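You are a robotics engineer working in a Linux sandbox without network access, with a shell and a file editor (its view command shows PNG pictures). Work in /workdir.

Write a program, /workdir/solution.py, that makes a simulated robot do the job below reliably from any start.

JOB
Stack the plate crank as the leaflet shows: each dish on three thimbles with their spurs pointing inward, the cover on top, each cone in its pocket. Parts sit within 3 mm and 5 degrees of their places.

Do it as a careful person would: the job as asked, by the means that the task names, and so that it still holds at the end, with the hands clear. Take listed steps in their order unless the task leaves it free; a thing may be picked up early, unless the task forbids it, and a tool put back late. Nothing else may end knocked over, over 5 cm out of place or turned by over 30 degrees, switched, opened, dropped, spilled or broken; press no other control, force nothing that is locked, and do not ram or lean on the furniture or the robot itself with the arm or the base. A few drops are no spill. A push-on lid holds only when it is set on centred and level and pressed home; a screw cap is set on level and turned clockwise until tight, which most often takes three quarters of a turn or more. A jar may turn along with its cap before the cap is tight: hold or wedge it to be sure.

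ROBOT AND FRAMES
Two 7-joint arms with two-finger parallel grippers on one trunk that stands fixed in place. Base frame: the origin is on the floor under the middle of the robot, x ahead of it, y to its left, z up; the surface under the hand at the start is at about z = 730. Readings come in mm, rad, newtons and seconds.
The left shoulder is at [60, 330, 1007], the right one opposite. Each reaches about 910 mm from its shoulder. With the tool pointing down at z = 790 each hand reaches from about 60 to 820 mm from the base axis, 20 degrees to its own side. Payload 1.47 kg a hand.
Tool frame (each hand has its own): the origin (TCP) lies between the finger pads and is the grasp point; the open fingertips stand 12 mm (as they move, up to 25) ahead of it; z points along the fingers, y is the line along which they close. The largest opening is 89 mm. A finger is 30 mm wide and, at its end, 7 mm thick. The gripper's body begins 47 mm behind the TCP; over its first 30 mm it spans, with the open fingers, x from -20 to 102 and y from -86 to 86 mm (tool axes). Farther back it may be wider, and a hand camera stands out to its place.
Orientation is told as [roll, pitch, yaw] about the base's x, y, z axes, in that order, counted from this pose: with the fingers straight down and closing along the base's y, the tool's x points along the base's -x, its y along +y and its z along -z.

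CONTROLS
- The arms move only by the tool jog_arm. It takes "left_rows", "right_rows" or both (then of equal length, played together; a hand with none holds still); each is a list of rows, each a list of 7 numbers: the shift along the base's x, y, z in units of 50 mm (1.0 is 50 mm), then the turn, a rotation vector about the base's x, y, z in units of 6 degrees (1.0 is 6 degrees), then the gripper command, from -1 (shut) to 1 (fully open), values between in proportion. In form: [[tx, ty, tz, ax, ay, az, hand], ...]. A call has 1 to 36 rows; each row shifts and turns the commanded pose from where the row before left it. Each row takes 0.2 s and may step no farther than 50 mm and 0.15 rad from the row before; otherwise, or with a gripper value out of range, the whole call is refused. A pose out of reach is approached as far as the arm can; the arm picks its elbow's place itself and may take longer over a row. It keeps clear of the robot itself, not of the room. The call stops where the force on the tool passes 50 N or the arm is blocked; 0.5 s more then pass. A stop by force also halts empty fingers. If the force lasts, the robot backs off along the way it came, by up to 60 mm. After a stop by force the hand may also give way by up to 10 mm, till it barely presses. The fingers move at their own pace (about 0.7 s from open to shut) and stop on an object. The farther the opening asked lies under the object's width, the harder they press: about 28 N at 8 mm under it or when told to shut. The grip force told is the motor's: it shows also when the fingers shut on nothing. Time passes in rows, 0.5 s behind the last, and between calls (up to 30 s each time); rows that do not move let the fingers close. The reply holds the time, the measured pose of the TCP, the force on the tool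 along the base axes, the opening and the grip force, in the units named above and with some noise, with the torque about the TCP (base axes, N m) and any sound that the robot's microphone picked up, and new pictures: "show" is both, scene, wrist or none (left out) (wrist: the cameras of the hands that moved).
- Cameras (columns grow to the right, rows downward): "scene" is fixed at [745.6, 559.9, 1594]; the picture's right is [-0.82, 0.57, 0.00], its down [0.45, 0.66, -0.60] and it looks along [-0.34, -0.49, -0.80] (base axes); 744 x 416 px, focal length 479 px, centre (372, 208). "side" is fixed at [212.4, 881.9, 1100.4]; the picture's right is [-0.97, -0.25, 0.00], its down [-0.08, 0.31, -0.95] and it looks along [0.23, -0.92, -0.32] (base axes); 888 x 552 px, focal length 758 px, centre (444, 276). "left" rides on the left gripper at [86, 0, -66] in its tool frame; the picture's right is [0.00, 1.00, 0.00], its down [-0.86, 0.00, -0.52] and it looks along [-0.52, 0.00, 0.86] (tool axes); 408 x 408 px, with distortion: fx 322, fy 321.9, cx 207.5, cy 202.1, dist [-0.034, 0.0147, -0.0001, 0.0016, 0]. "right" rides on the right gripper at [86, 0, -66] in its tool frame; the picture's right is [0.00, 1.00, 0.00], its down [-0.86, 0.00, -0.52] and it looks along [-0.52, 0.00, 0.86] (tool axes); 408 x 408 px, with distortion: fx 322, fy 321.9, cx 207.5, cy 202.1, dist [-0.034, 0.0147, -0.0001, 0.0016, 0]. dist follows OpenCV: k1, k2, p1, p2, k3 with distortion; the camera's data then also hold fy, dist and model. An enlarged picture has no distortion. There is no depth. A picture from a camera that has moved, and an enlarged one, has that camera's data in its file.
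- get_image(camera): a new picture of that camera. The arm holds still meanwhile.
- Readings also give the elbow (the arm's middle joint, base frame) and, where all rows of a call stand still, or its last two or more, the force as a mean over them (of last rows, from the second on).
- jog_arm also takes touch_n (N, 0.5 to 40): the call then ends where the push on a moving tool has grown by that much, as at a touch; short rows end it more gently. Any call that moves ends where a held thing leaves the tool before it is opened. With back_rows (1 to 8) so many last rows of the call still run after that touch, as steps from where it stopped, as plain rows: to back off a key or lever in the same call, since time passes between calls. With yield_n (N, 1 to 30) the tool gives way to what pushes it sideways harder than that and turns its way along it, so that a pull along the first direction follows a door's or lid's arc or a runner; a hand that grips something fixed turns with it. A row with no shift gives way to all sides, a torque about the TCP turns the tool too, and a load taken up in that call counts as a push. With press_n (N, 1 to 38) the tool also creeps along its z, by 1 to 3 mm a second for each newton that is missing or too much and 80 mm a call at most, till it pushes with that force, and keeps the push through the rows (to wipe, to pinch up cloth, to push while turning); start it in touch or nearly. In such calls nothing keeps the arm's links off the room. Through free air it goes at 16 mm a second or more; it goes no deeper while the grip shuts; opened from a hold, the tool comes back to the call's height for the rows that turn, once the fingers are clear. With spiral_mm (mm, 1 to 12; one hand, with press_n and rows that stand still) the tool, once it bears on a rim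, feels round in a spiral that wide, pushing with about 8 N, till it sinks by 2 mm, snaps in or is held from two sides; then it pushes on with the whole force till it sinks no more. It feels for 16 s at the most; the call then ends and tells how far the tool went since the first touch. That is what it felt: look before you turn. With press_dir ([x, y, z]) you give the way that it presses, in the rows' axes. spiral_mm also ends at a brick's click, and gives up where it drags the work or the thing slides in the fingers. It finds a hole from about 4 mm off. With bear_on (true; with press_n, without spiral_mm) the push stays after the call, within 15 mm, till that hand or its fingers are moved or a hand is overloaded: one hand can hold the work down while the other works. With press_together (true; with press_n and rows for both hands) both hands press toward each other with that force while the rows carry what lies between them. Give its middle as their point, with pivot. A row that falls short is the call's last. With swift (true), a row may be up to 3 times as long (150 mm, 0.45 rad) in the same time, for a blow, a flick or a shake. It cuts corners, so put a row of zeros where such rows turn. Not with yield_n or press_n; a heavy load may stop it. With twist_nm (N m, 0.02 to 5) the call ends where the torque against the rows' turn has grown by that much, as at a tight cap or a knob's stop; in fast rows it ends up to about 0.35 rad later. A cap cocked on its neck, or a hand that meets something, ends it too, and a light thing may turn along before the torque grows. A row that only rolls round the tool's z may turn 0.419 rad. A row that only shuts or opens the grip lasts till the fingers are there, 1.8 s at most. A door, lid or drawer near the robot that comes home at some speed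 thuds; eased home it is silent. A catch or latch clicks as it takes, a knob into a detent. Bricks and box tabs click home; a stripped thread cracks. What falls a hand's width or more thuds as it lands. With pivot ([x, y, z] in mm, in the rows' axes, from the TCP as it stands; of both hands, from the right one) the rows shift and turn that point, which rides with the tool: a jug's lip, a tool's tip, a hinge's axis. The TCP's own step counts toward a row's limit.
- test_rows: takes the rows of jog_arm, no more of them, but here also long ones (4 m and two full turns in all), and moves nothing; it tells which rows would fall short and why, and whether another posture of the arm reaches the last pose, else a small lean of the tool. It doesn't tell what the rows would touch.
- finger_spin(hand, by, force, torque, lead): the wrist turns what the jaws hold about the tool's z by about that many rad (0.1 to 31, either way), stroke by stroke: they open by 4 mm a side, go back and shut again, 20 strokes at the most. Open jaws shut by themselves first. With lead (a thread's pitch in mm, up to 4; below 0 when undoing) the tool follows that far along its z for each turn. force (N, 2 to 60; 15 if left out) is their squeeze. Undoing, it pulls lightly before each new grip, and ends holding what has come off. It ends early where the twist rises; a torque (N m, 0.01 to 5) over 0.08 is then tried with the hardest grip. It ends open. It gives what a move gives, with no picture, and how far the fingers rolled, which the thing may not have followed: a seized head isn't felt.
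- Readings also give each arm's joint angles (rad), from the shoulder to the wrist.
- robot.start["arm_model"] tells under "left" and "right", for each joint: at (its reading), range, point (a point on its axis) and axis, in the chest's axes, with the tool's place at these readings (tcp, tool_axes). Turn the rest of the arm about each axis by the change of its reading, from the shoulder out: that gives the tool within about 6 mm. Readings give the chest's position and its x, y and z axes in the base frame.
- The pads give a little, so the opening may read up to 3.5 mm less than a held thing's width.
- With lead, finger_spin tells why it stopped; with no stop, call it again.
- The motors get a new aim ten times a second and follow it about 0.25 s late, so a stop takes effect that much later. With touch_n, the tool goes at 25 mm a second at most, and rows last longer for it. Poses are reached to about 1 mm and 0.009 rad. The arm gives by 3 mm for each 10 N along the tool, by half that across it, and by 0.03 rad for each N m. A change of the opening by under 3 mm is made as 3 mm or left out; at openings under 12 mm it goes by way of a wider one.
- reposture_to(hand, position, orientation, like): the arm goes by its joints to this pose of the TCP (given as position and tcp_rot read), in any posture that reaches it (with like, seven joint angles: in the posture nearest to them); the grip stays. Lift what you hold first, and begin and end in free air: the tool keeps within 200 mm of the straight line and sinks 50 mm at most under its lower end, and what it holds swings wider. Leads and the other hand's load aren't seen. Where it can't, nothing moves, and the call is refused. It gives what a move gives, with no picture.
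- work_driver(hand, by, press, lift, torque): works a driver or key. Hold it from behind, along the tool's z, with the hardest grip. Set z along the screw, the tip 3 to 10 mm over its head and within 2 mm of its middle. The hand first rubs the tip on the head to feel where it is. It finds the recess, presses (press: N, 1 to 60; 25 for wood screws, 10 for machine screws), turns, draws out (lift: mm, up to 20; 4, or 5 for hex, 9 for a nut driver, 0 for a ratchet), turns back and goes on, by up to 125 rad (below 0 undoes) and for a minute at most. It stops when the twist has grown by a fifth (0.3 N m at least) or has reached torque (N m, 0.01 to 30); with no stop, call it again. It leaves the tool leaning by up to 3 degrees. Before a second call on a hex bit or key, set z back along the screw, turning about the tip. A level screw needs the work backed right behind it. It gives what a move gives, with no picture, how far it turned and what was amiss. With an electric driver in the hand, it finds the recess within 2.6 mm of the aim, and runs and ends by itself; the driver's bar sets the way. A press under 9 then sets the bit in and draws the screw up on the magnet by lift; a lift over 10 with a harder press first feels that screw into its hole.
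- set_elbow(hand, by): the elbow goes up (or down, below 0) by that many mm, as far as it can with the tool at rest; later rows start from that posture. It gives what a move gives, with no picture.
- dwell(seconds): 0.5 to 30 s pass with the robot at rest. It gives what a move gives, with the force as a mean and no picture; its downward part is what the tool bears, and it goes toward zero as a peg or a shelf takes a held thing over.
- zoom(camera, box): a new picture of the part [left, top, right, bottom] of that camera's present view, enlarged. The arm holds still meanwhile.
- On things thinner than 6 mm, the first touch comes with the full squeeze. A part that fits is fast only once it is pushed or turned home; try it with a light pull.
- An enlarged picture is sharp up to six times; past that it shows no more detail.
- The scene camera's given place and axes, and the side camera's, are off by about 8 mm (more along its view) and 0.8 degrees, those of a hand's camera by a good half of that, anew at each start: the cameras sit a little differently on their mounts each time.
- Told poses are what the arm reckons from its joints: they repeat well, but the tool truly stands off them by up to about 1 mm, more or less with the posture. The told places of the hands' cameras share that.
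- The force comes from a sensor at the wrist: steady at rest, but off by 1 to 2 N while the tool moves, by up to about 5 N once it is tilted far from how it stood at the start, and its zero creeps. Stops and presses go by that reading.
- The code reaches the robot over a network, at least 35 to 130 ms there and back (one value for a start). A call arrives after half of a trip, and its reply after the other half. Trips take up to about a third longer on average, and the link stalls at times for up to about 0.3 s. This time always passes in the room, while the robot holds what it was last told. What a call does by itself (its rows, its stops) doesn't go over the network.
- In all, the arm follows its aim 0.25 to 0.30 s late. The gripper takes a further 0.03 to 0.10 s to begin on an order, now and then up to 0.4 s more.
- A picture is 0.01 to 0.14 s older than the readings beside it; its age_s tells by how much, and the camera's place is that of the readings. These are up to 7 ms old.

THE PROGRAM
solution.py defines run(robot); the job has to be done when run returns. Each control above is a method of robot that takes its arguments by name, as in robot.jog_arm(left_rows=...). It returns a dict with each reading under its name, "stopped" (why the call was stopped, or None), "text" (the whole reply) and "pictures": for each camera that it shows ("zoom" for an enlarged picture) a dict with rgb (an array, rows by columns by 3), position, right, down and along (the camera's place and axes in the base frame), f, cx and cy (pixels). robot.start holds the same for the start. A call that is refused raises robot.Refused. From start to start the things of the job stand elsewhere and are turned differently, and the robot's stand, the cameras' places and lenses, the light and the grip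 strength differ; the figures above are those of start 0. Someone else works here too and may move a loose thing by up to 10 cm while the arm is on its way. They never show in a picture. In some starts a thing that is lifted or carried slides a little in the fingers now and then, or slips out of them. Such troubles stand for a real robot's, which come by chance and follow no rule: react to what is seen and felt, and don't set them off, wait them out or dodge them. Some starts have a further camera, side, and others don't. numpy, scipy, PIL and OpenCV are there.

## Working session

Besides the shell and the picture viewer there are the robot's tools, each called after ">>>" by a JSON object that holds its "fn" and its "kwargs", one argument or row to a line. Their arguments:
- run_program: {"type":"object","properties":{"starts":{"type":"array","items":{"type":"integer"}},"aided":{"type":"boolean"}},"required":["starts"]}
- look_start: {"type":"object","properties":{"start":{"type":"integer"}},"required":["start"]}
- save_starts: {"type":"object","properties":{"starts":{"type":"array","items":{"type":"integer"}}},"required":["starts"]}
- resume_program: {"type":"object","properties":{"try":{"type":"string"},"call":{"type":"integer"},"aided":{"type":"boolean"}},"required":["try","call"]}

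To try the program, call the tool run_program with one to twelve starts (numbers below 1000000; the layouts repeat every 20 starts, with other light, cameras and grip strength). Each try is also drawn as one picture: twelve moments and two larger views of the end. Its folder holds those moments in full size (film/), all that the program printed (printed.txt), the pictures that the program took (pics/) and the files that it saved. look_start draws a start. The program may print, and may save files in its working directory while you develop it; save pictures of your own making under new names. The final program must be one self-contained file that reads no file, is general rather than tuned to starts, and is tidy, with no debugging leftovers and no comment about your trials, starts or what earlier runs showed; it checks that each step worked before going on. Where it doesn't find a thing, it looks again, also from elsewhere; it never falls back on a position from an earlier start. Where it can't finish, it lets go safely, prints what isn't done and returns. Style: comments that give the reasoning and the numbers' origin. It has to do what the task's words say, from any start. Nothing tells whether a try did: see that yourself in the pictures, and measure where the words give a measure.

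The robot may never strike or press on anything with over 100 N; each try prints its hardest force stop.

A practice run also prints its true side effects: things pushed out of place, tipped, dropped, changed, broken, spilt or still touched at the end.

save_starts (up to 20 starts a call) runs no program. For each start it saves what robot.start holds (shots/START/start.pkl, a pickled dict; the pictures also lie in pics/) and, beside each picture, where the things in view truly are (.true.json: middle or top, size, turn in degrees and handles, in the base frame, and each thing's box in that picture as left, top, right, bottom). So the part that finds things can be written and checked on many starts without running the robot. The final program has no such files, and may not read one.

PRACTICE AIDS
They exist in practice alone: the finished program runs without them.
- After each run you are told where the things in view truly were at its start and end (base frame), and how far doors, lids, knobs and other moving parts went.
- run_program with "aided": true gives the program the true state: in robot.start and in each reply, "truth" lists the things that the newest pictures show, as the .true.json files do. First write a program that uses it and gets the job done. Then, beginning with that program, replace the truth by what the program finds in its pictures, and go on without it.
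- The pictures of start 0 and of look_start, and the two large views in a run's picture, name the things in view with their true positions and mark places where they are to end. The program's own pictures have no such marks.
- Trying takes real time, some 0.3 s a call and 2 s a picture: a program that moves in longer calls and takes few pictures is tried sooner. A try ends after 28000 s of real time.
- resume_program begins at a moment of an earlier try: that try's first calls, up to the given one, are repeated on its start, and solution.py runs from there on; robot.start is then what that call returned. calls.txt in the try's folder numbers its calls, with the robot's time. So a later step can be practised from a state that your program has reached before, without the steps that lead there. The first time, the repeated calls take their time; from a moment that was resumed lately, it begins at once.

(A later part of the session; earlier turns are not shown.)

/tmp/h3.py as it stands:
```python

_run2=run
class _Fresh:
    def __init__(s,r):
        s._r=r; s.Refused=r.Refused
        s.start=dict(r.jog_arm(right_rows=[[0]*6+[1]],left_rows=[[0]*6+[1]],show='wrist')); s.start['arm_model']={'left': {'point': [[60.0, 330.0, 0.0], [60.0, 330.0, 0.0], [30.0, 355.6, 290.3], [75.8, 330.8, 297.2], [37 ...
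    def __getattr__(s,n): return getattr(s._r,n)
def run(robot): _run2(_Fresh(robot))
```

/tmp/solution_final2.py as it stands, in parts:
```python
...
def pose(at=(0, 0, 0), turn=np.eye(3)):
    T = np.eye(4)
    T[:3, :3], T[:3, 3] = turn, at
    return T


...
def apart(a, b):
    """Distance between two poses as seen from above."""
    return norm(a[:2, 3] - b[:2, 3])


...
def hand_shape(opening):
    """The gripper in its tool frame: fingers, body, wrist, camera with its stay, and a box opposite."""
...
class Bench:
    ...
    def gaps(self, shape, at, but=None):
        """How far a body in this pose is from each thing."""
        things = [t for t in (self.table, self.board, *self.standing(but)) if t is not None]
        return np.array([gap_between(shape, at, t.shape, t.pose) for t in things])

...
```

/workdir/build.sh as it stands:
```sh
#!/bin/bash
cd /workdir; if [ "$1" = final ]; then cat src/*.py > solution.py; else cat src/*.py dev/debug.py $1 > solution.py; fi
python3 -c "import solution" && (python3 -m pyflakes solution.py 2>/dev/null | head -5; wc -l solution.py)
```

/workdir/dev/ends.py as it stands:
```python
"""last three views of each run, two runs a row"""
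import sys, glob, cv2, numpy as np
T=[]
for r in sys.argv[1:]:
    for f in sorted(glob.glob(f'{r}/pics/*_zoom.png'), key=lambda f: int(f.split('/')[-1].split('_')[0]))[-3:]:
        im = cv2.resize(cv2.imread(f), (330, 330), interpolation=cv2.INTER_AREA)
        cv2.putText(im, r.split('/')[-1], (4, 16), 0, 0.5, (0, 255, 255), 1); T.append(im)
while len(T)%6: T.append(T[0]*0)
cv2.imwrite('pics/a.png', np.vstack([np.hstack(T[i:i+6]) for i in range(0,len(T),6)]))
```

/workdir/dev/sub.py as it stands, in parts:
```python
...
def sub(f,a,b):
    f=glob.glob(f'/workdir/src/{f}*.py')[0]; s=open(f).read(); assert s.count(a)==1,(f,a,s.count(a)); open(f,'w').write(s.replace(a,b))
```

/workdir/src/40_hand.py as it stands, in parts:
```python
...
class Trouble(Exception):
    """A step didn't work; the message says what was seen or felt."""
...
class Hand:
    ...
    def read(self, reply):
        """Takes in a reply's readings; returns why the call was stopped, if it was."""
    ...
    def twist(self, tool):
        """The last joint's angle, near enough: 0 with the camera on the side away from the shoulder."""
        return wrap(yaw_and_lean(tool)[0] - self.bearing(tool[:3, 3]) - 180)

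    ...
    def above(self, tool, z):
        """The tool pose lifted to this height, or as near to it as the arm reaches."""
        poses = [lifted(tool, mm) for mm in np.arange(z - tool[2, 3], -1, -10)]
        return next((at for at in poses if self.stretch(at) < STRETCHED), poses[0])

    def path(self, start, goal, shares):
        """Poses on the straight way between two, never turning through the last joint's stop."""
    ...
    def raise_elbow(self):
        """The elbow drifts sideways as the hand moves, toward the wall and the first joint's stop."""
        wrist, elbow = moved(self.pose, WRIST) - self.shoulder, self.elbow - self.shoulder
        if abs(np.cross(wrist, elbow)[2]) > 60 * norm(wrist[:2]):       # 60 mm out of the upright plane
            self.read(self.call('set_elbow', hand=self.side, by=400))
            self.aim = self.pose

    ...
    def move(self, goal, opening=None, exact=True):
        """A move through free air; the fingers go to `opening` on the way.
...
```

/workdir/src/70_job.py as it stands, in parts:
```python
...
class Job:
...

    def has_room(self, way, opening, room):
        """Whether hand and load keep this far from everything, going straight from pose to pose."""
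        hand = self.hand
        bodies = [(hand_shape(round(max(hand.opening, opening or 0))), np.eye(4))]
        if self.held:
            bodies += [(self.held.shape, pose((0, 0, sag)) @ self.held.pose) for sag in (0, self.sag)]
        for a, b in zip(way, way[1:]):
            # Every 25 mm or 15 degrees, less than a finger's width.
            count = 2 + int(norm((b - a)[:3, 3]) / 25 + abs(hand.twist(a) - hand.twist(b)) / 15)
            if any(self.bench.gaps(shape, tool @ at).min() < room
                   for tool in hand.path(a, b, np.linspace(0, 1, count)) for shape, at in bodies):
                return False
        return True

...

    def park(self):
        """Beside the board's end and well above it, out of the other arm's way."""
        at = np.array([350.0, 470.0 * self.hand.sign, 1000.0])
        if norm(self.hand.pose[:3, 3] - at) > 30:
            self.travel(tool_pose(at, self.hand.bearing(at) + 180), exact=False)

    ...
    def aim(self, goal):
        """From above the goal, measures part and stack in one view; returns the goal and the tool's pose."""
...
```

```bash
cd /workdir && cat > /tmp/p2.py <<'EOF'
exec(open('dev/sub.py').read())
s=open('src/70_job.py').read()
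a=s.index("    def has_room(self"); b=s.index("    def park(self):")
new='''    def has_room(self, start, end, opening, room):
        """Whether hand and load keep this far from everything on the straight way between two poses."""
        hand = self.hand
        bodies = [(hand_shape(round(max(hand.opening, opening or 0))), np.eye(4))]
        if self.held:
            bodies += [(self.held.shape, pose((0, 0, sag)) @ self.held.pose) for sag in (0, self.sag)]
        # The way is checked every 25 mm or 15 degrees, less than a finger's width.
        count = 2 + int(norm((end - start)[:3, 3]) / 25 + abs(hand.twist(start) - hand.twist(end)) / 15)
        return all(self.bench.gaps(shape, tool @ at).min() >= room
                   for tool in hand.path(start, end, np.linspace(0, 1, count)) for shape, at in bodies)

    def travel(self, goal, opening=None, exact=True):
        """Up, across and down, crossing as low as leaves 20 mm of room, or else as high as it can."""
        hand = self.hand
        # The elbow can swing out as far as the hand travels, and the side wall may be only 280 mm from
        # the shoulder; so the hand halts every 170 mm at least to set it right.
        line = hand.path(hand.aim, goal, np.linspace(0, 1, 2 + int(apart(hand.aim, goal) / 170)))
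        for height in max(hand.aim[2, 3], goal[2, 3]) + np.arange(0, 300, 25):
            halts = [hand.above(tool, height) for tool in line]
            if all(self.has_room(*leg, opening, 20) for leg in zip(halts, halts[1:])):
                break
        if halts[0][2, 3] > hand.aim[2, 3] + 3:
            hand.move(halts[0], exact=False)
        for halt in halts[1:]:
            hand.raise_elbow()
            # Far out, the arm may not get high enough; 5 mm just cover its error and the things'.
            if not self.has_room(hand.pose, halt, opening, 5):
                raise Trouble(f'the {hand.side} hand has no clear way')
            hand.move(halt, opening, exact and halt is halts[-1])
        if halts[-1][2, 3] > goal[2, 3] + 0.1:
            hand.raise_elbow()
            hand.move(goal, opening, exact)

'''
open('src/70_job.py','w').write(s[:a]+new+s[b:])
EOF
python3 /tmp/p2.py && ./build.sh /tmp/h3.py && grep -n "cone" runs/046_start149/debug.txt | head -40 | cut -c1-260
```

```text
1991 solution.py
20:[97 283s] stock 19s white dish [311. 140. 743.], pink dish [351.  12. 743.], blue dish [328. 271. 741.] t2, green dish [565.   0. 743.], cover [591. 213. 742.], yellow cone [ 536. -474.  743.], orange cone [ 577. -434.  743.], purple cone [ 615. -332.  742.
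336:[470 874s] plan orange cone (576.7,-434.5,742.8) y121.7 t0.1 right cost 6.2 to (299.2,-151.3,758.0) y-170.6 t0.0 L8/8 w21 az-16 lean-8 at[17. -2. 34.] tw 116/135 1.3s
337:[474 881s]   sight v70 orange cone q0.85 (576.0,-435.6,742.0) y121.7 t0.1 d(-0.7,-1.2,-0.0|-0.1,0.0,0.0) n18
340:[484 897s]   measure_held v71 orange cone q0.71 (299.7,-151.5,803.0) y-170.7 t1.1 d(-0.6,-0.1,-0.3|-0.0,-1.0,-0.1) n1
341:[484 897s]   measure_held v71 orange cone q0.71 (299.4,-151.4,803.5) y-170.5 t2.3 d(-0.4,-0.1,-0.8|-0.0,-2.2,-0.3) n27
350:[488 904s]   eased orange cone d(0.5,0.1,0.6|0.1,-0.2,-0.1)
355:[491 907s]   misfit v72 orange cone q0.74 (299.9,-151.2,757.8) y-170.8 t0.1 d(0.1,0.1,0.4|-0.1,0.0,-0.1) n1
356:[491 907s] plan yellow cone (536.3,-473.8,742.6) y27.9 t0.1 NONE 1.2s
357:[492 907s] plan yellow cone (536.3,-473.8,742.6) y27.9 t0.1 right cost 12.2 to (474.3,-318.1,742.0) y90.0 t0.0 L0/0 w21 az-16 lean0 at[ 5.  1. 32.] tw 28/72 0.2s
358:[496 940s] plan yellow cone (474.3,-318.1,742.0) y90.0 t0.0 left cost 11.7 to (306.4,-194.7,758.0) y-170.6 t0.0 L22/22 w21 az-16 lean-22 at[ 9. -0. 36.] tw 131/-121 1.8s
359:[500 945s]   sight v73 yellow cone q0.84 (534.7,-474.0,741.9) y26.1 t0.1 d(-1.6,-0.2,-0.1|-0.1,0.1,-1.7) n18
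365:[516 972s] plan yellow cone (474.3,-318.1,742.0) y90.0 t0.0 left cost 11.7 to (306.4,-194.7,758.0) y-170.6 t0.0 L22/22 w21 az-16 lean-22 at[ 9. -0. 36.] tw 131/-121 1.8s
366:[523 984s]   sight v74 yellow cone q0.14 (470.7,-312.2,741.4) y-167.9 t0.0 d(-3.6,6.0,-0.6|-0.0,0.0,102.1) n18
367:[530 992s]   propped v75 cone q0.22 (524.5,-452.4,745.6) y-38.1 t26.8 d(1.8,-7.8,-4.4|-26.8,-0.5,3.6) n7
368:[530 992s]   propped v75 cone q0.28 (607.7,-326.8,760.1) y50.3 t8.0 d(-5.0,-0.6,2.1|1.3,7.9,5.0) n7
369:[530 992s]   propped v75 cone q0.25 (537.5,-439.0,752.7) y113.3 t32.5 d(-0.2,-9.3,2.7|-32.0,-5.7,6.6) n7
370:[530 992s] stock 8s yellow cone [ 519. -453.  750.] t90, purple cone [ 616. -331.  742.]
371:[530 992s] !! Trying again: the yellow cone isn't where it was seen.
387:[536 1004s] stock 9s yellow cone [ 519. -453.  750.] t90, purple cone [ 616. -331.  742.]
398:[586 1075s]   propped v81 cone q0.33 (613.0,-314.4,835.1) y-22.6 t13.0 d(2.5,-0.9,-2.9|-13.0,-0.9,-8.1) n7
399:[586 1075s]   propped v81 cone q0.16 (543.6,-458.1,830.3) y92.2 t12.3 d(-0.9,-2.1,0.3|-2.1,12.1,2.0) n7
400:[586 1075s]   propped v81 cone q0.50 (615.3,-331.4,743.2) y-14.3 t4.8 d(-1.2,4.6,-6.8|4.8,-0.1,0.7) n7
401:[586 1075s]   propped v81 cone q0.38 (613.7,-339.8,762.7) y-11.0 t3.9 d(0.2,6.7,-3.3|3.8,1.1,3.9) n7
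402:[586 1075s] stock 95s cover [ 448. -468.  743.], purple cone [ 615. -332.  742.], yellow cone [ 519. -454.  750.] t90
415:[602 1125s]   propped v92 cone q0.27 (533.2,-455.7,897.4) y82.1 t33.8 d(11.8,7.2,3.4|17.1,-29.3,-12.4) n7
416:[602 1125s]   propped v92 cone q0.33 (522.4,-448.5,752.0) y-46.8 t7.9 d(1.0,-0.7,2.0|2.0,7.7,-1.5) n7
417:[602 1125s] stock 11s purple cone [ 615. -332.  742.], yellow cone [ 519. -454.  750.] t90
441:[611 1145s] stock 9s purple cone [ 615. -332.  742.], yellow cone [ 519. -454.  750.] t90
459:[650 1200s]   propped v98 cone q0.32 (612.5,-313.7,836.7) y-21.8 t12.4 d(2.0,-0.2,-1.3|-12.4,-0.2,-7.2) n7
460:[650 1200s]   propped v98 cone q0.51 (615.1,-331.9,744.3) y-14.4 t1.6 d(-1.4,4.1,-5.7|1.4,0.8,0.6) n7
461:[650 1200s]   propped v98 cone q0.17 (544.0,-458.0,832.0) y92.2 t12.1 d(-0.5,-2.0,2.0|-1.7,11.9,2.0) n7
462:[650 1200s]   propped v98 cone q0.36 (613.7,-341.0,767.9) y-11.7 t5.4 d(0.2,7.0,-6.1|5.3,0.6,3.2) n7
463:[650 1200s] stock 91s white dish [ 437. -410.  743.], cover [ 447. -467.  757.] t11, purple cone [ 615. -332.  742.], yellow cone [ 519. -453.  751.] t90
495:[670 1254s] stock 9s white dish [ 432. -414.  743.], cover [ 447. -467.  757.] t11, purple cone [ 615. -332.  742.], yellow cone [ 519. -453.  751.] t90, thimble [ 557. -295.  753.] t90, thimble [ 512. -206.  753.] t90, thimble [ 367. -340.  753.] t90
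533:[700 1309s] stock 9s white dish [ 432. -414.  743.], purple cone [ 615. -332.  742.], yellow cone [ 519. -453.  751.] t90, thimble [ 557. -295.  753.] t90, thimble [ 367. -340.  753.] t90, cover [421.  31. 742.], green dish [ 422. -273.  753.] t12, thimble
620:[729 1377s] stock 8s white dish [ 432. -414.  743.], purple cone [ 615. -332.  742.], yellow cone [ 519. -453.  751.] t90, thimble [ 557. -295.  753.] t90, thimble [ 367. -340.  753.] t90, cover [421.  31. 742.], thimble [ 536. -351.  753.] t90, green dish
694:[762 1448s] stock 9s white dish [ 432. -414.  743.], purple cone [ 615. -332.  742.], yellow cone [ 519. -453.  751.] t90, thimble [ 557. -295.  753.] t90, thimble [ 367. -340.  753.] t90, cover [421.  31. 742.], thimble [ 536. -351.  753.] t90, green dish
762:[769 1471s] stock 10s white dish [ 432. -414.  743.], purple cone [ 615. -332.  742.], yellow cone [ 519. -453.  751.] t90, thimble [ 557. -295.  753.] t90, cover [421.  31. 742.], thimble [ 536. -351.  753.] t90, green dish [547. -18. 742.], thimble [ 573
786:[776 1487s] stock 8s white dish [ 432. -414.  743.], purple cone [ 615. -332.  742.], yellow cone [ 519. -453.  751.] t90, thimble [ 557. -295.  753.] t90, cover [421.  31. 742.], thimble [ 536. -351.  753.] t90, green dish [547. -18. 742.], thimble [ 573.
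854:[783 1510s] stock 10s white dish [ 432. -414.  743.], purple cone [ 615. -332.  742.], yellow cone [ 519. -453.  751.] t90, thimble [ 557. -295.  753.] t90, cover [421.  31. 742.], thimble [ 536. -351.  753.] t90, green dish [547. -18. 742.], thimble [ 573
```

>>> {"fn": "resume_program", "kwargs": {
  "try": "044_start149",
  "call": 96,
  "aided": true
}}

```text
start 149: the program ran to its end; ended at 1141 s after 605 calls; force stops 0; side effects: none; picture: runs/047_start149/film.png
truly, at the start (base frame, mm): crank base middle [456.0, -170.0, 754.0], turned -80.0 degrees; kiln thimble middle [314.0, -322.0, 761.0], turned 178.0 degrees; kiln thimble middle [403.0, -310.0, 761.0], turned 133.0 degrees; kiln thimble middle [476.0, -307.0, 761.0], turned 120.0 degrees; glazed dish middle [328.0, 273.0, 750.0], turned 99.0 degrees; kiln thimble middle [326.0, -379.0, 761.0], turned 107.0 degrees; kiln thimble middle [405.0, -383.0, 761.0], turned 144.0 degrees; kiln thimble middle [478.0, -381.0, 761.0], turned 131.0 degrees; glazed dish middle [564.0, 1.0, 750.0], turned -172.0 degrees; kiln thimble middle [328.0, -453.0, 761.0], turned 118.0 degrees; kiln thimble middle [397.0, -446.0, 761.0], turned 128.0 degrees; kiln thimble middle [593.0, -503.0, 761.0], turned -70.0 degrees; glazed dish middle [349.0, 13.0, 750.0], turned -74.0 degrees; kiln thimble middle [329.0, -526.0, 761.0], turned 129.0 degrees; kiln thimble middle [431.0, -533.0, 761.0], turned 96.0 degrees; kiln thimble middle [533.0, -535.0, 761.0], turned -62.0 degrees
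truly, at the end (base frame, mm): crank base middle [376.0, -183.0, 754.0], turned -80.0 degrees; kiln thimble middle [439.0, -172.0, 777.0], turned 98.0 degrees; kiln thimble middle [373.0, -227.0, 777.0], turned -19.0 degrees; kiln thimble middle [359.0, -142.0, 777.0], turned -140.0 degrees; glazed dish middle [390.0, -181.0, 775.0], turned 153.0 degrees; kiln thimble middle [439.0, -172.0, 807.0], turned 100.0 degrees; kiln thimble middle [373.0, -227.0, 807.0], turned -20.0 degrees; kiln thimble middle [359.0, -143.0, 807.0], turned -141.0 degrees; glazed dish middle [390.0, -181.0, 805.0], turned -162.0 degrees; kiln thimble middle [439.0, -173.0, 837.0], turned 100.0 degrees; kiln thimble middle [373.0, -227.0, 837.0], turned -20.0 degrees; kiln thimble middle [438.0, -172.0, 867.0], turned 100.0 degrees; glazed dish middle [389.0, -181.0, 835.0], turned -81.0 degrees; kiln thimble middle [360.0, -142.0, 837.0], turned -140.0 degrees; kiln thimble middle [373.0, -227.0, 867.0], turned -20.0 degrees; kiln thimble middle [360.0, -143.0, 867.0], turned -140.0 degrees
[597] The crank is stacked.
```

```bash
cd /workdir && grep -n "plan .*cone" runs/047_start149/debug.txt | cut -c1-220; grep -c short runs/047_start149/debug.txt; python3 dev/ends.py runs/047_start149; ./build.sh
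```

```text
337:[470 870s] plan orange cone (576.4,-434.3,742.1) y121.6 t0.1 right cost 6.3 to (299.3,-151.2,758.0) y-170.8 t0.0 L8/8 w21 az-16 lean-8 at[17. -2. 34.] tw 115/134 1.5s
356:[490 902s] plan yellow cone (535.8,-473.8,741.9) y27.1 t0.0 NONE 1.1s
357:[491 902s] plan yellow cone (535.8,-473.8,741.9) y27.1 t0.0 right cost 12.3 to (474.5,-317.8,742.0) y90.0 t0.0 L0/0 w21 az-16 lean0 at[ 5.  1. 32.] tw 27/72 0.3s
358:[495 936s] plan yellow cone (474.5,-317.8,742.0) y90.0 t0.0 left cost 11.7 to (306.3,-194.6,758.0) y-170.8 t0.0 L22/22 w21 az-16 lean-22 at[ 9. -0. 36.] tw 131/-121 1.9s
365:[514 967s] plan yellow cone (474.5,-317.8,742.0) y90.0 t0.0 left cost 11.7 to (306.3,-194.6,758.0) y-170.8 t0.0 L22/22 w21 az-16 lean-22 at[ 9. -0. 36.] tw 131/-121 1.9s
384:[538 1009s] plan purple cone (615.8,-331.7,742.5) y-14.7 t0.1 NONE 0.9s
385:[545 1040s] plan purple cone (615.8,-331.7,742.5) y-14.7 t0.1 right cost 11.8 to (524.1,-267.4,742.0) y90.0 t0.0 L0/0 w16 az-90 lean0 at[ 0.  0. 32.] tw -104/-8 0.2s
386:[546 1040s] plan purple cone (524.1,-267.4,742.0) y90.0 t0.0 left cost 11.2 to (313.4,-238.1,758.0) y-170.8 t0.0 L22/22 w21 az-16 lean-22 at[ 9. -0. 36.] tw 126/-120 1.4s
393:[566 1075s] plan purple cone (524.1,-267.4,742.0) y90.0 t0.0 left cost 11.2 to (313.4,-238.1,758.0) y-170.8 t0.0 L22/22 w21 az-16 lean-22 at[ 9. -0. 36.] tw 126/-120 1.4s
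0
1983 solution.py
```

View /workdir/pics/a.png

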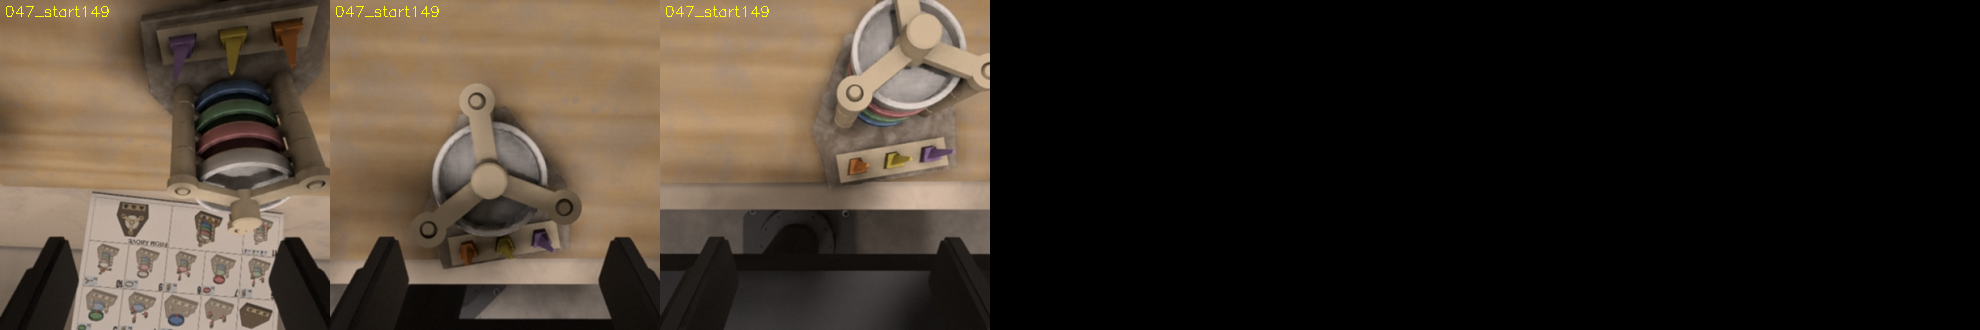

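>>> {"fn": "run_program", "kwargs": {
  "starts": [158,166,151,167,168,169,150,152,153,154,155,156],
  "aided": true
}}

```text
start 158: the program ran to its end; ended at 948 s after 613 calls; force stops 0; side effects: none; picture: runs/048_start158/film.png
truly, at the start (base frame, mm): crank base middle [516.0, 15.0, 754.0], turned -90.0 degrees; kiln thimble middle [398.0, 126.0, 761.0], turned 3.0 degrees; kiln thimble middle [517.0, -206.0, 761.0], turned 133.0 degrees; kiln thimble middle [415.0, -158.0, 761.0], turned 4.0 degrees; glazed dish middle [441.0, 357.0, 750.0], turned -19.0 degrees; kiln thimble middle [648.0, -107.0, 761.0], turned -66.0 degrees; kiln thimble middle [649.0, -8.0, 761.0], turned -77.0 degrees; kiln thimble middle [633.0, -222.0, 761.0], turned 58.0 degrees; glazed dish middle [686.0, 124.0, 750.0], turned 29.0 degrees; kiln thimble middle [410.0, -316.0, 761.0], turned -78.0 degrees; kiln thimble middle [457.0, -248.0, 761.0], turned 105.0 degrees; kiln thimble middle [616.0, -332.0, 761.0], turned 64.0 degrees; glazed dish middle [440.0, 205.0, 750.0], turned -90.0 degrees; kiln thimble middle [625.0, -387.0, 761.0], turned 174.0 degrees; kiln thimble middle [502.0, -365.0, 761.0], turned 115.0 degrees; kiln thimble middle [518.0, -265.0, 761.0], turned 46.0 degrees
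truly, at the end (base frame, mm): crank base middle [517.0, 15.0, 754.0], turned -90.0 degrees; kiln thimble middle [507.0, 58.0, 777.0], turned -150.0 degrees; kiln thimble middle [580.0, 15.0, 807.0], turned 90.0 degrees; kiln thimble middle [507.0, -27.0, 807.0], turned -30.0 degrees; glazed dish middle [531.0, 15.0, 775.0], turned 10.0 degrees; kiln thimble middle [580.0, 15.0, 777.0], turned 90.0 degrees; kiln thimble middle [507.0, -27.0, 777.0], turned -30.0 degrees; kiln thimble middle [507.0, 57.0, 807.0], turned -150.0 degrees; glazed dish middle [532.0, 15.0, 805.0], turned 47.0 degrees; kiln thimble middle [507.0, 57.0, 837.0], turned -150.0 degrees; kiln thimble middle [507.0, -27.0, 837.0], turned -30.0 degrees; kiln thimble middle [508.0, -27.0, 867.0], turned -30.0 degrees; glazed dish middle [531.0, 16.0, 835.0], turned -135.0 degrees; kiln thimble middle [508.0, 57.0, 867.0], turned -150.0 degrees; kiln thimble middle [581.0, 15.0, 867.0], turned 90.0 degrees; kiln thimble middle [580.0, 15.0, 837.0], turned 90.0 degrees
[355] Trying again: the jaws closed to 0 mm on the pink dish.
[375] Trying again: the pink dish isn't where it was seen.
[607] The crank is stacked.

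start 166: the program ran to its end; ended at 902 s after 560 calls; force stops 0; side effects: none; picture: runs/048_start166/film.png
truly, at the start (base frame, mm): crank base middle [417.0, -85.0, 754.0], turned -90.0 degrees; kiln thimble middle [322.0, -270.0, 761.0], turned -113.0 degrees; kiln thimble middle [410.0, -226.0, 761.0], turned -128.0 degrees; kiln thimble middle [481.0, -220.0, 761.0], turned 55.0 degrees; glazed dish middle [327.0, 261.0, 750.0], turned 134.0 degrees; kiln thimble middle [421.0, -328.0, 761.0], turned -107.0 degrees; kiln thimble middle [544.0, -178.0, 761.0], turned -154.0 degrees; kiln thimble middle [495.0, -301.0, 761.0], turned 134.0 degrees; glazed dish middle [590.0, 43.0, 750.0], turned 23.0 degrees; kiln thimble middle [288.0, -433.0, 761.0], turned 153.0 degrees; kiln thimble middle [400.0, -408.0, 761.0], turned 79.0 degrees; kiln thimble middle [308.0, -364.0, 761.0], turned 46.0 degrees; glazed dish middle [340.0, 105.0, 750.0], turned -90.0 degrees; kiln thimble middle [323.0, -491.0, 761.0], turned -164.0 degrees; kiln thimble middle [402.0, -465.0, 761.0], turned 115.0 degrees; kiln thimble middle [548.0, -460.0, 761.0], turned 58.0 degrees
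truly, at the end (base frame, mm): crank base middle [417.0, -85.0, 754.0], turned -90.0 degrees; kiln thimble middle [407.0, -127.0, 807.0], turned -30.0 degrees; kiln thimble middle [480.0, -85.0, 777.0], turned 90.0 degrees; kiln thimble middle [407.0, -43.0, 777.0], turned -151.0 degrees; glazed dish middle [431.0, -85.0, 775.0], turned -16.0 degrees; kiln thimble middle [407.0, -43.0, 807.0], turned -150.0 degrees; kiln thimble middle [407.0, -127.0, 777.0], turned -30.0 degrees; kiln thimble middle [480.0, -86.0, 807.0], turned 90.0 degrees; glazed dish middle [431.0, -86.0, 805.0], turned 70.0 degrees; kiln thimble middle [407.0, -43.0, 837.0], turned -151.0 degrees; kiln thimble middle [480.0, -86.0, 837.0], turned 90.0 degrees; kiln thimble middle [406.0, -128.0, 837.0], turned -30.0 degrees; glazed dish middle [431.0, -85.0, 835.0], turned 180.0 degrees; kiln thimble middle [407.0, -43.0, 867.0], turned -150.0 degrees; kiln thimble middle [407.0, -128.0, 867.0], turned -30.0 degrees; kiln thimble middle [480.0, -85.0, 867.0], turned 89.0 degrees
[554] The crank is stacked.

start 151: the program ran to its end; ended at 860 s after 545 calls; force stops 0; side effects: none; picture: runs/048_start151/film.png
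truly, at the start (base frame, mm): crank base middle [551.0, -88.0, 754.0], turned 16.0 degrees; kiln thimble middle [444.0, -255.0, 761.0], turned 44.0 degrees; kiln thimble middle [506.0, -250.0, 761.0], turned 133.0 degrees; kiln thimble middle [563.0, -260.0, 761.0], turned -31.0 degrees; glazed dish middle [390.0, 294.0, 750.0], turned 133.0 degrees; kiln thimble middle [400.0, -176.0, 761.0], turned 167.0 degrees; kiln thimble middle [508.0, -323.0, 761.0], turned 144.0 degrees; kiln thimble middle [582.0, -320.0, 761.0], turned 131.0 degrees; glazed dish middle [560.0, 107.0, 750.0], turned -89.0 degrees; kiln thimble middle [460.0, -394.0, 761.0], turned 52.0 degrees; kiln thimble middle [535.0, -400.0, 761.0], turned 11.0 degrees; kiln thimble middle [691.0, -468.0, 761.0], turned -101.0 degrees; glazed dish middle [435.0, 105.0, 750.0], turned -89.0 degrees; kiln thimble middle [387.0, -346.0, 761.0], turned 103.0 degrees; kiln thimble middle [585.0, -412.0, 761.0], turned 127.0 degrees; kiln thimble middle [551.0, -493.0, 761.0], turned 164.0 degrees
truly, at the end (base frame, mm): crank base middle [551.0, -88.0, 754.0], turned 16.0 degrees; kiln thimble middle [595.0, -85.0, 807.0], turned 76.0 degrees; kiln thimble middle [534.0, -26.0, 777.0], turned -163.0 degrees; kiln thimble middle [513.0, -109.0, 777.0], turned -43.0 degrees; glazed dish middle [547.0, -73.0, 775.0], turned -59.0 degrees; kiln thimble middle [595.0, -85.0, 777.0], turned 77.0 degrees; kiln thimble middle [534.0, -27.0, 807.0], turned -163.0 degrees; kiln thimble middle [513.0, -109.0, 807.0], turned -43.0 degrees; glazed dish middle [547.0, -74.0, 805.0], turned -27.0 degrees; kiln thimble middle [513.0, -109.0, 837.0], turned -45.0 degrees; kiln thimble middle [535.0, -27.0, 837.0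], turned -164.0 degrees; kiln thimble middle [513.0, -109.0, 867.0], turned -44.0 degrees; glazed dish middle [547.0, -74.0, 835.0], turned -162.0 degrees; kiln thimble middle [595.0, -86.0, 837.0], turned 76.0 degrees; kiln thimble middle [595.0, -86.0, 867.0], turned 77.0 degrees; kiln thimble middle [534.0, -27.0, 867.0], turned -164.0 degrees
[540] The crank is stacked.

start 167: the program ran to its end; ended at 959 s after 610 calls; force stops 0; side effects: none; picture: runs/048_start167/film.png
truly, at the start (base frame, mm): crank base middle [542.0, -58.0, 754.0], turned -176.0 degrees; kiln thimble middle [403.0, -33.0, 761.0], turned 156.0 degrees; kiln thimble middle [359.0, -205.0, 761.0], turned 56.0 degrees; kiln thimble middle [426.0, -235.0, 761.0], turned 15.0 degrees; glazed dish middle [390.0, 235.0, 750.0], turned -90.0 degrees; kiln thimble middle [354.0, -97.0, 761.0], turned 4.0 degrees; kiln thimble middle [515.0, -243.0, 761.0], turned 91.0 degrees; kiln thimble middle [401.0, -143.0, 761.0], turned 173.0 degrees; glazed dish middle [515.0, 105.0, 750.0], turned -90.0 degrees; kiln thimble middle [381.0, -377.0, 761.0], turned 162.0 degrees; kiln thimble middle [491.0, -492.0, 761.0], turned 162.0 degrees; kiln thimble middle [654.0, -387.0, 761.0], turned 95.0 degrees; glazed dish middle [390.0, 105.0, 750.0], turned -90.0 degrees; kiln thimble middle [404.0, -481.0, 761.0], turned 178.0 degrees; kiln thimble middle [514.0, -346.0, 761.0], turned 18.0 degrees; kiln thimble middle [559.0, -433.0, 761.0], turned -160.0 degrees
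truly, at the end (base frame, mm): crank base middle [542.0, -58.0, 754.0], turned -176.0 degrees; kiln thimble middle [500.0, -51.0, 777.0], turned -116.0 degrees; kiln thimble middle [584.0, -46.0, 807.0], turned 124.0 degrees; kiln thimble middle [547.0, -121.0, 807.0], turned 4.0 degrees; glazed dish middle [543.0, -73.0, 775.0], turned -162.0 degrees; kiln thimble middle [499.0, -52.0, 807.0], turned -115.0 degrees; kiln thimble middle [584.0, -45.0, 777.0], turned 124.0 degrees; kiln thimble middle [547.0, -121.0, 777.0], turned 4.0 degrees; glazed dish middle [543.0, -73.0, 805.0], turned -145.0 degrees; kiln thimble middle [548.0, -121.0, 837.0], turned 5.0 degrees; kiln thimble middle [548.0, -121.0, 867.0], turned 5.0 degrees; kiln thimble middle [584.0, -46.0, 837.0], turned 125.0 degrees; glazed dish middle [544.0, -73.0, 835.0], turned -71.0 degrees; kiln thimble middle [584.0, -45.0, 867.0], turned 125.0 degrees; kiln thimble middle [499.0, -52.0, 837.0], turned -116.0 degrees; kiln thimble middle [500.0, -52.0, 867.0], turned -115.0 degrees
[539] Trying again: the yellow cone isn't where it was seen.
[605] The crank is stacked.

start 168: the program ran to its end; ended at 1191 s after 702 calls; force stops 0; side effects: none; picture: runs/048_start168/film.png
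truly, at the start (base frame, mm): crank base middle [496.0, -13.0, 754.0], turned 92.0 degrees; kiln thimble middle [426.0, -196.0, 761.0], turned 95.0 degrees; kiln thimble middle [501.0, -169.0, 761.0], turned -69.0 degrees; kiln thimble middle [598.0, -173.0, 761.0], turned 144.0 degrees; glazed dish middle [427.0, 309.0, 750.0], turned -82.0 degrees; kiln thimble middle [426.0, -269.0, 761.0], turned 106.0 degrees; kiln thimble middle [505.0, -274.0, 761.0], turned 143.0 degrees; kiln thimble middle [644.0, -72.0, 761.0], turned 179.0 degrees; glazed dish middle [679.0, 144.0, 750.0], turned -5.0 degrees; kiln thimble middle [385.0, -348.0, 761.0], turned 35.0 degrees; kiln thimble middle [486.0, -336.0, 761.0], turned 167.0 degrees; kiln thimble middle [697.0, -444.0, 761.0], turned 123.0 degrees; glazed dish middle [440.0, 155.0, 750.0], turned -90.0 degrees; kiln thimble middle [623.0, -359.0, 761.0], turned -6.0 degrees; kiln thimble middle [720.0, -292.0, 761.0], turned -70.0 degrees; kiln thimble middle [523.0, -442.0, 761.0], turned 128.0 degrees
truly, at the end (base frame, mm): crank base middle [496.0, -13.0, 754.0], turned 92.0 degrees; kiln thimble middle [507.0, -55.0, 777.0], turned 32.0 degrees; kiln thimble middle [503.0, 30.0, 777.0], turned 153.0 degrees; kiln thimble middle [503.0, 30.0, 807.0], turned 152.0 degrees; glazed dish middle [481.0, -13.0, 775.0], turned -169.0 degrees; kiln thimble middle [507.0, -55.0, 807.0], turned 32.0 degrees; kiln thimble middle [432.0, -16.0, 807.0], turned -87.0 degrees; kiln thimble middle [432.0, -16.0, 777.0], turned -87.0 degrees; glazed dish middle [481.0, -14.0, 805.0], turned -108.0 degrees; kiln thimble middle [432.0, -16.0, 837.0], turned -88.0 degrees; kiln thimble middle [504.0, 30.0, 837.0], turned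 153.0 degrees; kiln thimble middle [507.0, -55.0, 867.0], turned 32.0 degrees; glazed dish middle [481.0, -14.0, 835.0], turned -57.0 degrees; kiln thimble middle [503.0, 30.0, 867.0], turned 152.0 degrees; kiln thimble middle [507.0, -55.0, 837.0], turned 33.0 degrees; kiln thimble middle [433.0, -16.0, 867.0], turned -87.0 degrees
[608] Trying again: the right hand ended 33 mm from its goal (stopped in row 4 (right hand): the held thing left the tool; the commanded pose is now the measured one).
[695] The crank is stacked.

start 169: the program ran to its end; ended at 892 s after 569 calls; force stops 0; side effects: none; picture: runs/048_start169/film.png
truly, at the start (base frame, mm): crank base middle [456.0, -170.0, 754.0], turned -80.0 degrees; kiln thimble middle [314.0, -321.0, 761.0], turned 178.0 degrees; kiln thimble middle [403.0, -310.0, 761.0], turned 133.0 degrees; kiln thimble middle [476.0, -307.0, 761.0], turned 120.0 degrees; glazed dish middle [328.0, 273.0, 750.0], turned 99.0 degrees; kiln thimble middle [326.0, -379.0, 761.0], turned 107.0 degrees; kiln thimble middle [405.0, -383.0, 761.0], turned 144.0 degrees; kiln thimble middle [478.0, -381.0, 761.0], turned 131.0 degrees; glazed dish middle [564.0, 1.0, 750.0], turned -172.0 degrees; kiln thimble middle [328.0, -452.0, 761.0], turned 118.0 degrees; kiln thimble middle [398.0, -446.0, 761.0], turned 128.0 degrees; kiln thimble middle [593.0, -503.0, 761.0], turned -70.0 degrees; glazed dish middle [349.0, 13.0, 750.0], turned -74.0 degrees; kiln thimble middle [329.0, -526.0, 761.0], turned 129.0 degrees; kiln thimble middle [432.0, -533.0, 761.0], turned 96.0 degrees; kiln thimble middle [534.0, -535.0, 761.0], turned -62.0 degrees
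truly, at the end (base frame, mm): crank base middle [456.0, -170.0, 754.0], turned -80.0 degrees; kiln thimble middle [454.0, -214.0, 807.0], turned -21.0 degrees; kiln thimble middle [519.0, -160.0, 777.0], turned 100.0 degrees; kiln thimble middle [454.0, -214.0, 777.0], turned -20.0 degrees; glazed dish middle [471.0, -169.0, 775.0], turned 125.0 degrees; kiln thimble middle [440.0, -130.0, 807.0], turned -141.0 degrees; kiln thimble middle [519.0, -160.0, 807.0], turned 100.0 degrees; kiln thimble middle [440.0, -130.0, 777.0], turned -141.0 degrees; glazed dish middle [471.0, -168.0, 805.0], turned -178.0 degrees; kiln thimble middle [519.0, -160.0, 837.0], turned 100.0 degrees; kiln thimble middle [454.0, -213.0, 837.0], turned -21.0 degrees; kiln thimble middle [441.0, -130.0, 837.0], turned -141.0 degrees; glazed dish middle [471.0, -168.0, 835.0], turned -66.0 degrees; kiln thimble middle [440.0, -130.0, 867.0], turned -140.0 degrees; kiln thimble middle [453.0, -213.0, 867.0], turned -20.0 degrees; kiln thimble middle [519.0, -160.0, 867.0], turned 99.0 degrees
[562] The crank is stacked.

start 150: the program ran to its end; ended at 854 s after 544 calls; force stops 0; side effects: none; picture: runs/048_start150/film.png
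truly, at the start (base frame, mm): crank base middle [367.0, -41.0, 754.0], turned -91.0 degrees; kiln thimble middle [270.0, -215.0, 761.0], turned -25.0 degrees; kiln thimble middle [488.0, -154.0, 761.0], turned 168.0 degrees; kiln thimble middle [442.0, -174.0, 761.0], turned -165.0 degrees; glazed dish middle [267.0, 302.0, 750.0], turned 54.0 degrees; kiln thimble middle [273.0, -274.0, 761.0], turned 105.0 degrees; kiln thimble middle [332.0, -272.0, 761.0], turned 84.0 degrees; kiln thimble middle [470.0, -263.0, 761.0], turned 29.0 degrees; glazed dish middle [418.0, 148.0, 750.0], turned -91.0 degrees; kiln thimble middle [260.0, -365.0, 761.0], turned 28.0 degrees; kiln thimble middle [322.0, -393.0, 761.0], turned 70.0 degrees; kiln thimble middle [558.0, -329.0, 761.0], turned -128.0 degrees; glazed dish middle [293.0, 150.0, 750.0], turned -91.0 degrees; kiln thimble middle [395.0, -299.0, 761.0], turned 2.0 degrees; kiln thimble middle [562.0, -398.0, 761.0], turned -106.0 degrees; kiln thimble middle [433.0, -362.0, 761.0], turned 112.0 degrees
truly, at the end (base frame, mm): crank base middle [367.0, -41.0, 754.0], turned -91.0 degrees; kiln thimble middle [358.0, 2.0, 777.0], turned -151.0 degrees; kiln thimble middle [430.0, -42.0, 777.0], turned 90.0 degrees; kiln thimble middle [357.0, -83.0, 777.0], turned -31.0 degrees; glazed dish middle [381.0, -41.0, 775.0], turned -126.0 degrees; kiln thimble middle [359.0, 2.0, 807.0], turned -151.0 degrees; kiln thimble middle [357.0, -83.0, 807.0], turned -31.0 degrees; kiln thimble middle [431.0, -42.0, 807.0], turned 88.0 degrees; glazed dish middle [382.0, -41.0, 805.0], turned -62.0 degrees; kiln thimble middle [357.0, -83.0, 867.0], turned -31.0 degrees; kiln thimble middle [431.0, -42.0, 867.0],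 turned 89.0 degrees; kiln thimble middle [359.0, 2.0, 837.0], turned -151.0 degrees; glazed dish middle [382.0, -41.0, 835.0], turned -135.0 degrees; kiln thimble middle [357.0, -83.0, 837.0], turned -31.0 degrees; kiln thimble middle [359.0, 2.0, 867.0], turned -151.0 degrees; kiln thimble middle [431.0, -42.0, 837.0], turned 89.0 degrees
[538] The crank is stacked.

start 152: the program ran to its end; ended at 831 s after 558 calls; force stops 0; side effects: none; picture: runs/048_start152/film.png
truly, at the start (base frame, mm): crank base middle [336.0, -126.0, 754.0], turned -4.0 degrees; kiln thimble middle [276.0, -296.0, 761.0], turned 95.0 degrees; kiln thimble middle [354.0, -305.0, 761.0], turned -53.0 degrees; kiln thimble middle [447.0, -353.0, 761.0], turned 65.0 degrees; glazed dish middle [292.0, 251.0, 750.0], turned -92.0 degrees; kiln thimble middle [276.0, -369.0, 761.0], turned 106.0 degrees; kiln thimble middle [351.0, -373.0, 761.0], turned -92.0 degrees; kiln thimble middle [463.0, -254.0, 761.0], turned 96.0 degrees; glazed dish middle [543.0, 0.0, 750.0], turned 71.0 degrees; kiln thimble middle [234.0, -441.0, 761.0], turned 12.0 degrees; kiln thimble middle [383.0, -458.0, 761.0], turned 48.0 degrees; kiln thimble middle [462.0, -445.0, 761.0], turned 72.0 degrees; glazed dish middle [334.0, 55.0, 750.0], turned 89.0 degrees; kiln thimble middle [297.0, -527.0, 761.0], turned 49.0 degrees; kiln thimble middle [483.0, -534.0, 761.0], turned 3.0 degrees; kiln thimble middle [562.0, -400.0, 761.0], turned -88.0 degrees
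truly, at the end (base frame, mm): crank base middle [336.0, -126.0, 754.0], turned -4.0 degrees; kiln thimble middle [378.0, -139.0, 777.0], turned 56.0 degrees; kiln thimble middle [293.0, -134.0, 777.0], turned -64.0 degrees; kiln thimble middle [294.0, -133.0, 807.0], turned -62.0 degrees; glazed dish middle [337.0, -112.0, 775.0], turned -127.0 degrees; kiln thimble middle [378.0, -139.0, 807.0], turned 56.0 degrees; kiln thimble middle [341.0, -63.0, 807.0], turned 176.0 degrees; kiln thimble middle [341.0, -63.0, 777.0], turned 176.0 degrees; glazed dish middle [338.0, -112.0, 805.0], turned 83.0 degrees; kiln thimble middle [294.0, -134.0, 867.0], turned -66.0 degrees; kiln thimble middle [378.0, -139.0, 837.0], turned 55.0 degrees; kiln thimble middle [294.0, -134.0, 837.0], turned -64.0 degrees; glazed dish middle [339.0, -112.0, 835.0], turned 10.0 degrees; kiln thimble middle [379.0, -140.0, 867.0], turned 55.0 degrees; kiln thimble middle [341.0, -63.0, 867.0], turned 176.0 degrees; kiln thimble middle [342.0, -63.0, 837.0], turned 177.0 degrees
[552] The crank is stacked.

start 153: the program ran to its end; ended at 912 s after 566 calls; force stops 0; side effects: none; picture: runs/048_start153/film.png
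truly, at the start (base frame, mm): crank base middle [367.0, -135.0, 754.0], turned -90.0 degrees; kiln thimble middle [255.0, -262.0, 761.0], turned 1.0 degrees; kiln thimble middle [339.0, -262.0, 761.0], turned -149.0 degrees; kiln thimble middle [487.0, -146.0, 761.0], turned 178.0 degrees; glazed dish middle [260.0, 266.0, 750.0], turned -134.0 degrees; kiln thimble middle [276.0, -369.0, 761.0], turned 106.0 degrees; kiln thimble middle [433.0, -316.0, 761.0], turned 166.0 degrees; kiln thimble middle [303.0, -317.0, 761.0], turned -52.0 degrees; glazed dish middle [539.0, 40.0, 750.0], turned -111.0 degrees; kiln thimble middle [248.0, -438.0, 761.0], turned 128.0 degrees; kiln thimble middle [534.0, -445.0, 761.0], turned -27.0 degrees; kiln thimble middle [521.0, -523.0, 761.0], turned -173.0 degrees; glazed dish middle [293.0, 30.0, 750.0], turned -62.0 degrees; kiln thimble middle [245.0, -539.0, 761.0], turned 78.0 degrees; kiln thimble middle [313.0, -525.0, 761.0], turned -126.0 degrees; kiln thimble middle [389.0, -469.0, 761.0], turned -109.0 degrees
truly, at the end (base frame, mm): crank base middle [367.0, -135.0, 754.0], turned -90.0 degrees; kiln thimble middle [357.0, -93.0, 867.0], turned -150.0 degrees; kiln thimble middle [430.0, -134.0, 777.0], turned 90.0 degrees; kiln thimble middle [357.0, -178.0, 777.0], turned -30.0 degrees; glazed dish middle [381.0, -134.0, 775.0], turned 108.0 degrees; kiln thimble middle [431.0, -135.0, 807.0], turned 90.0 degrees; kiln thimble middle [357.0, -93.0, 777.0], turned -150.0 degrees; kiln thimble middle [357.0, -177.0, 807.0], turned -29.0 degrees; glazed dish middle [381.0, -135.0, 805.0], turned -93.0 degrees; kiln thimble middle [357.0, -92.0, 807.0], turned -150.0 degrees; kiln thimble middle [431.0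, -135.0, 837.0], turned 89.0 degrees; kiln thimble middle [357.0, -177.0, 867.0], turned -29.0 degrees; glazed dish middle [381.0, -135.0, 835.0], turned -91.0 degrees; kiln thimble middle [431.0, -135.0, 867.0], turned 90.0 degrees; kiln thimble middle [357.0, -92.0, 837.0], turned -150.0 degrees; kiln thimble middle [358.0, -178.0, 837.0], turned -30.0 degrees
[560] The crank is stacked.

start 154: the program ran to its end; ended at 789 s after 542 calls; force stops 0; side effects: none; picture: runs/048_start154/film.png
truly, at the start (base frame, mm): crank base middle [417.0, -35.0, 754.0], turned -90.0 degrees; kiln thimble middle [296.0, -151.0, 761.0], turned 172.0 degrees; kiln thimble middle [403.0, -201.0, 761.0], turned 132.0 degrees; kiln thimble middle [520.0, -203.0, 761.0], turned -40.0 degrees; glazed dish middle [340.0, 285.0, 750.0], turned -90.0 degrees; kiln thimble middle [372.0, -277.0, 761.0], turned -25.0 degrees; kiln thimble middle [512.0, -154.0, 761.0], turned -82.0 degrees; kiln thimble middle [478.0, -273.0, 761.0], turned 130.0 degrees; glazed dish middle [366.0, 152.0, 750.0], turned 52.0 degrees; kiln thimble middle [328.0, -395.0, 761.0], turned -40.0 degrees; kiln thimble middle [613.0, -371.0, 761.0], turned 12.0 degrees; kiln thimble middle [417.0, -354.0, 761.0], turned -36.0 degrees; glazed dish middle [591.0, 79.0, 750.0], turned 95.0 degrees; kiln thimble middle [469.0, -412.0, 761.0], turned 56.0 degrees; kiln thimble middle [409.0, -430.0, 761.0], turned -36.0 degrees; kiln thimble middle [555.0, -367.0, 761.0], turned 95.0 degrees
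truly, at the end (base frame, mm): crank base middle [417.0, -35.0, 754.0], turned -90.0 degrees; kiln thimble middle [407.0, 8.0, 777.0], turned -151.0 degrees; kiln thimble middle [480.0, -35.0, 777.0], turned 90.0 degrees; kiln thimble middle [408.0, -77.0, 807.0], turned -30.0 degrees; glazed dish middle [431.0, -34.0, 775.0], turned 16.0 degrees; kiln thimble middle [407.0, 8.0, 807.0], turned -150.0 degrees; kiln thimble middle [407.0, -77.0, 777.0], turned -30.0 degrees; kiln thimble middle [480.0, -35.0, 807.0], turned 90.0 degrees; glazed dish middle [431.0, -34.0, 805.0], turned 68.0 degrees; kiln thimble middle [407.0, 8.0, 837.0], turned -149.0 degrees; kiln thimble middle [480.0, -35.0, 867.0], turned 89.0 degrees; kiln thimble middle [408.0, -77.0, 837.0], turned -30.0 degrees; glazed dish middle [431.0, -35.0, 835.0], turned 170.0 degrees; kiln thimble middle [407.0, -77.0, 867.0], turned -30.0 degrees; kiln thimble middle [407.0, 8.0, 867.0], turned -150.0 degrees; kiln thimble middle [480.0, -35.0, 837.0], turned 89.0 degrees
[537] The crank is stacked.

start 155: the program ran to its end; ended at 952 s after 607 calls; force stops 0; side effects: none; picture: runs/048_start155/film.png
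truly, at the start (base frame, mm): crank base middle [467.0, -85.0, 754.0], turned -90.0 degrees; kiln thimble middle [352.0, -216.0, 761.0], turned -161.0 degrees; kiln thimble middle [491.0, -212.0, 761.0], turned 167.0 degrees; kiln thimble middle [561.0, -256.0, 761.0], turned 127.0 degrees; glazed dish middle [354.0, 234.0, 750.0], turned 82.0 degrees; kiln thimble middle [424.0, -206.0, 761.0], turned 90.0 degrees; kiln thimble middle [455.0, -324.0, 761.0], turned 143.0 degrees; kiln thimble middle [512.0, -327.0, 761.0], turned -50.0 degrees; glazed dish middle [515.0, 105.0, 750.0], turned -90.0 degrees; kiln thimble middle [508.0, -398.0, 761.0], turned -173.0 degrees; kiln thimble middle [582.0, -350.0, 761.0], turned 144.0 degrees; kiln thimble middle [643.0, -428.0, 761.0], turned -110.0 degrees; glazed dish middle [406.0, 97.0, 750.0], turned -89.0 degrees; kiln thimble middle [370.0, -452.0, 761.0], turned -167.0 degrees; kiln thimble middle [431.0, -478.0, 761.0], turned -9.0 degrees; kiln thimble middle [446.0, -422.0, 761.0], turned -3.0 degrees
truly, at the end (base frame, mm): crank base middle [467.0, -85.0, 754.0], turned -90.0 degrees; kiln thimble middle [457.0, -42.0, 777.0], turned -150.0 degrees; kiln thimble middle [456.0, -127.0, 777.0], turned -29.0 degrees; kiln thimble middle [457.0, -42.0, 807.0], turned -150.0 degrees; glazed dish middle [481.0, -84.0, 775.0], turned -68.0 degrees; kiln thimble middle [530.0, -84.0, 777.0], turned 90.0 degrees; kiln thimble middle [456.0, -127.0, 807.0], turned -29.0 degrees; kiln thimble middle [530.0, -84.0, 807.0], turned 89.0 degrees; glazed dish middle [481.0, -85.0, 805.0], turned -90.0 degrees; kiln thimble middle [529.0, -84.0, 837.0], turned 90.0 degrees; kiln thimble middle [456.0, -127.0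, 837.0], turned -29.0 degrees; kiln thimble middle [457.0, -127.0, 867.0], turned -31.0 degrees; glazed dish middle [481.0, -86.0, 835.0], turned -134.0 degrees; kiln thimble middle [530.0, -85.0, 867.0], turned 90.0 degrees; kiln thimble middle [457.0, -43.0, 867.0], turned -151.0 degrees; kiln thimble middle [457.0, -42.0, 837.0], turned -151.0 degrees
[233] Trying again: the thimble isn't where it was seen.
[601] The crank is stacked.

start 156: the program ran to its end; ended at 818 s after 536 calls; force stops 0; side effects: none; picture: runs/048_start156/film.png
truly, at the start (base frame, mm): crank base middle [391.0, 19.0, 754.0], turned 124.0 degrees; kiln thimble middle [270.0, -142.0, 761.0], turned 107.0 degrees; kiln thimble middle [360.0, -145.0, 761.0], turned 132.0 degrees; kiln thimble middle [434.0, -144.0, 761.0], turned 119.0 degrees; glazed dish middle [262.0, 408.0, 750.0], turned -78.0 degrees; kiln thimble middle [283.0, -213.0, 761.0], turned 106.0 degrees; kiln thimble middle [344.0, -221.0, 761.0], turned 113.0 degrees; kiln thimble middle [498.0, -153.0, 761.0], turned -117.0 degrees; glazed dish middle [424.0, 211.0, 750.0], turned -90.0 degrees; kiln thimble middle [283.0, -287.0, 761.0], turned 117.0 degrees; kiln thimble middle [334.0, -313.0, 761.0], turned -15.0 degrees; kiln thimble middle [409.0, -291.0, 761.0], turned 7.0 degrees; glazed dish middle [299.0, 211.0, 750.0], turned -90.0 degrees; kiln thimble middle [299.0, -380.0, 761.0], turned -133.0 degrees; kiln thimble middle [574.0, -280.0, 761.0], turned -105.0 degrees; kiln thimble middle [388.0, -367.0, 761.0], turned -15.0 degrees
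truly, at the end (base frame, mm): crank base middle [391.0, 19.0, 754.0], turned 125.0 degrees; kiln thimble middle [424.0, -10.0, 777.0], turned 65.0 degrees; kiln thimble middle [376.0, 60.0, 777.0], turned -175.0 degrees; kiln thimble middle [339.0, -17.0, 777.0], turned -56.0 degrees; glazed dish middle [379.0, 11.0, 775.0], turned -147.0 degrees; kiln thimble middle [340.0, -17.0, 807.0], turned -56.0 degrees; kiln thimble middle [376.0, 60.0, 867.0], turned -175.0 degrees; kiln thimble middle [376.0, 60.0, 807.0], turned -175.0 degrees; glazed dish middle [379.0, 11.0, 805.0], turned -158.0 degrees; kiln thimble middle [424.0, -10.0, 807.0], turned 64.0 degrees; kiln thimble middle [376.0, 60.0, 837.0], turned -175.0 degrees; kiln thimble middle [339.0, -17.0, 867.0], turned -55.0 degrees; glazed dish middle [379.0, 11.0, 835.0], turned -115.0 degrees; kiln thimble middle [424.0, -9.0, 837.0], turned 64.0 degrees; kiln thimble middle [424.0, -9.0, 867.0], turned 64.0 degrees; kiln thimble middle [339.0, -17.0, 837.0], turned -56.0 degrees
[530] The crank is stacked.
```

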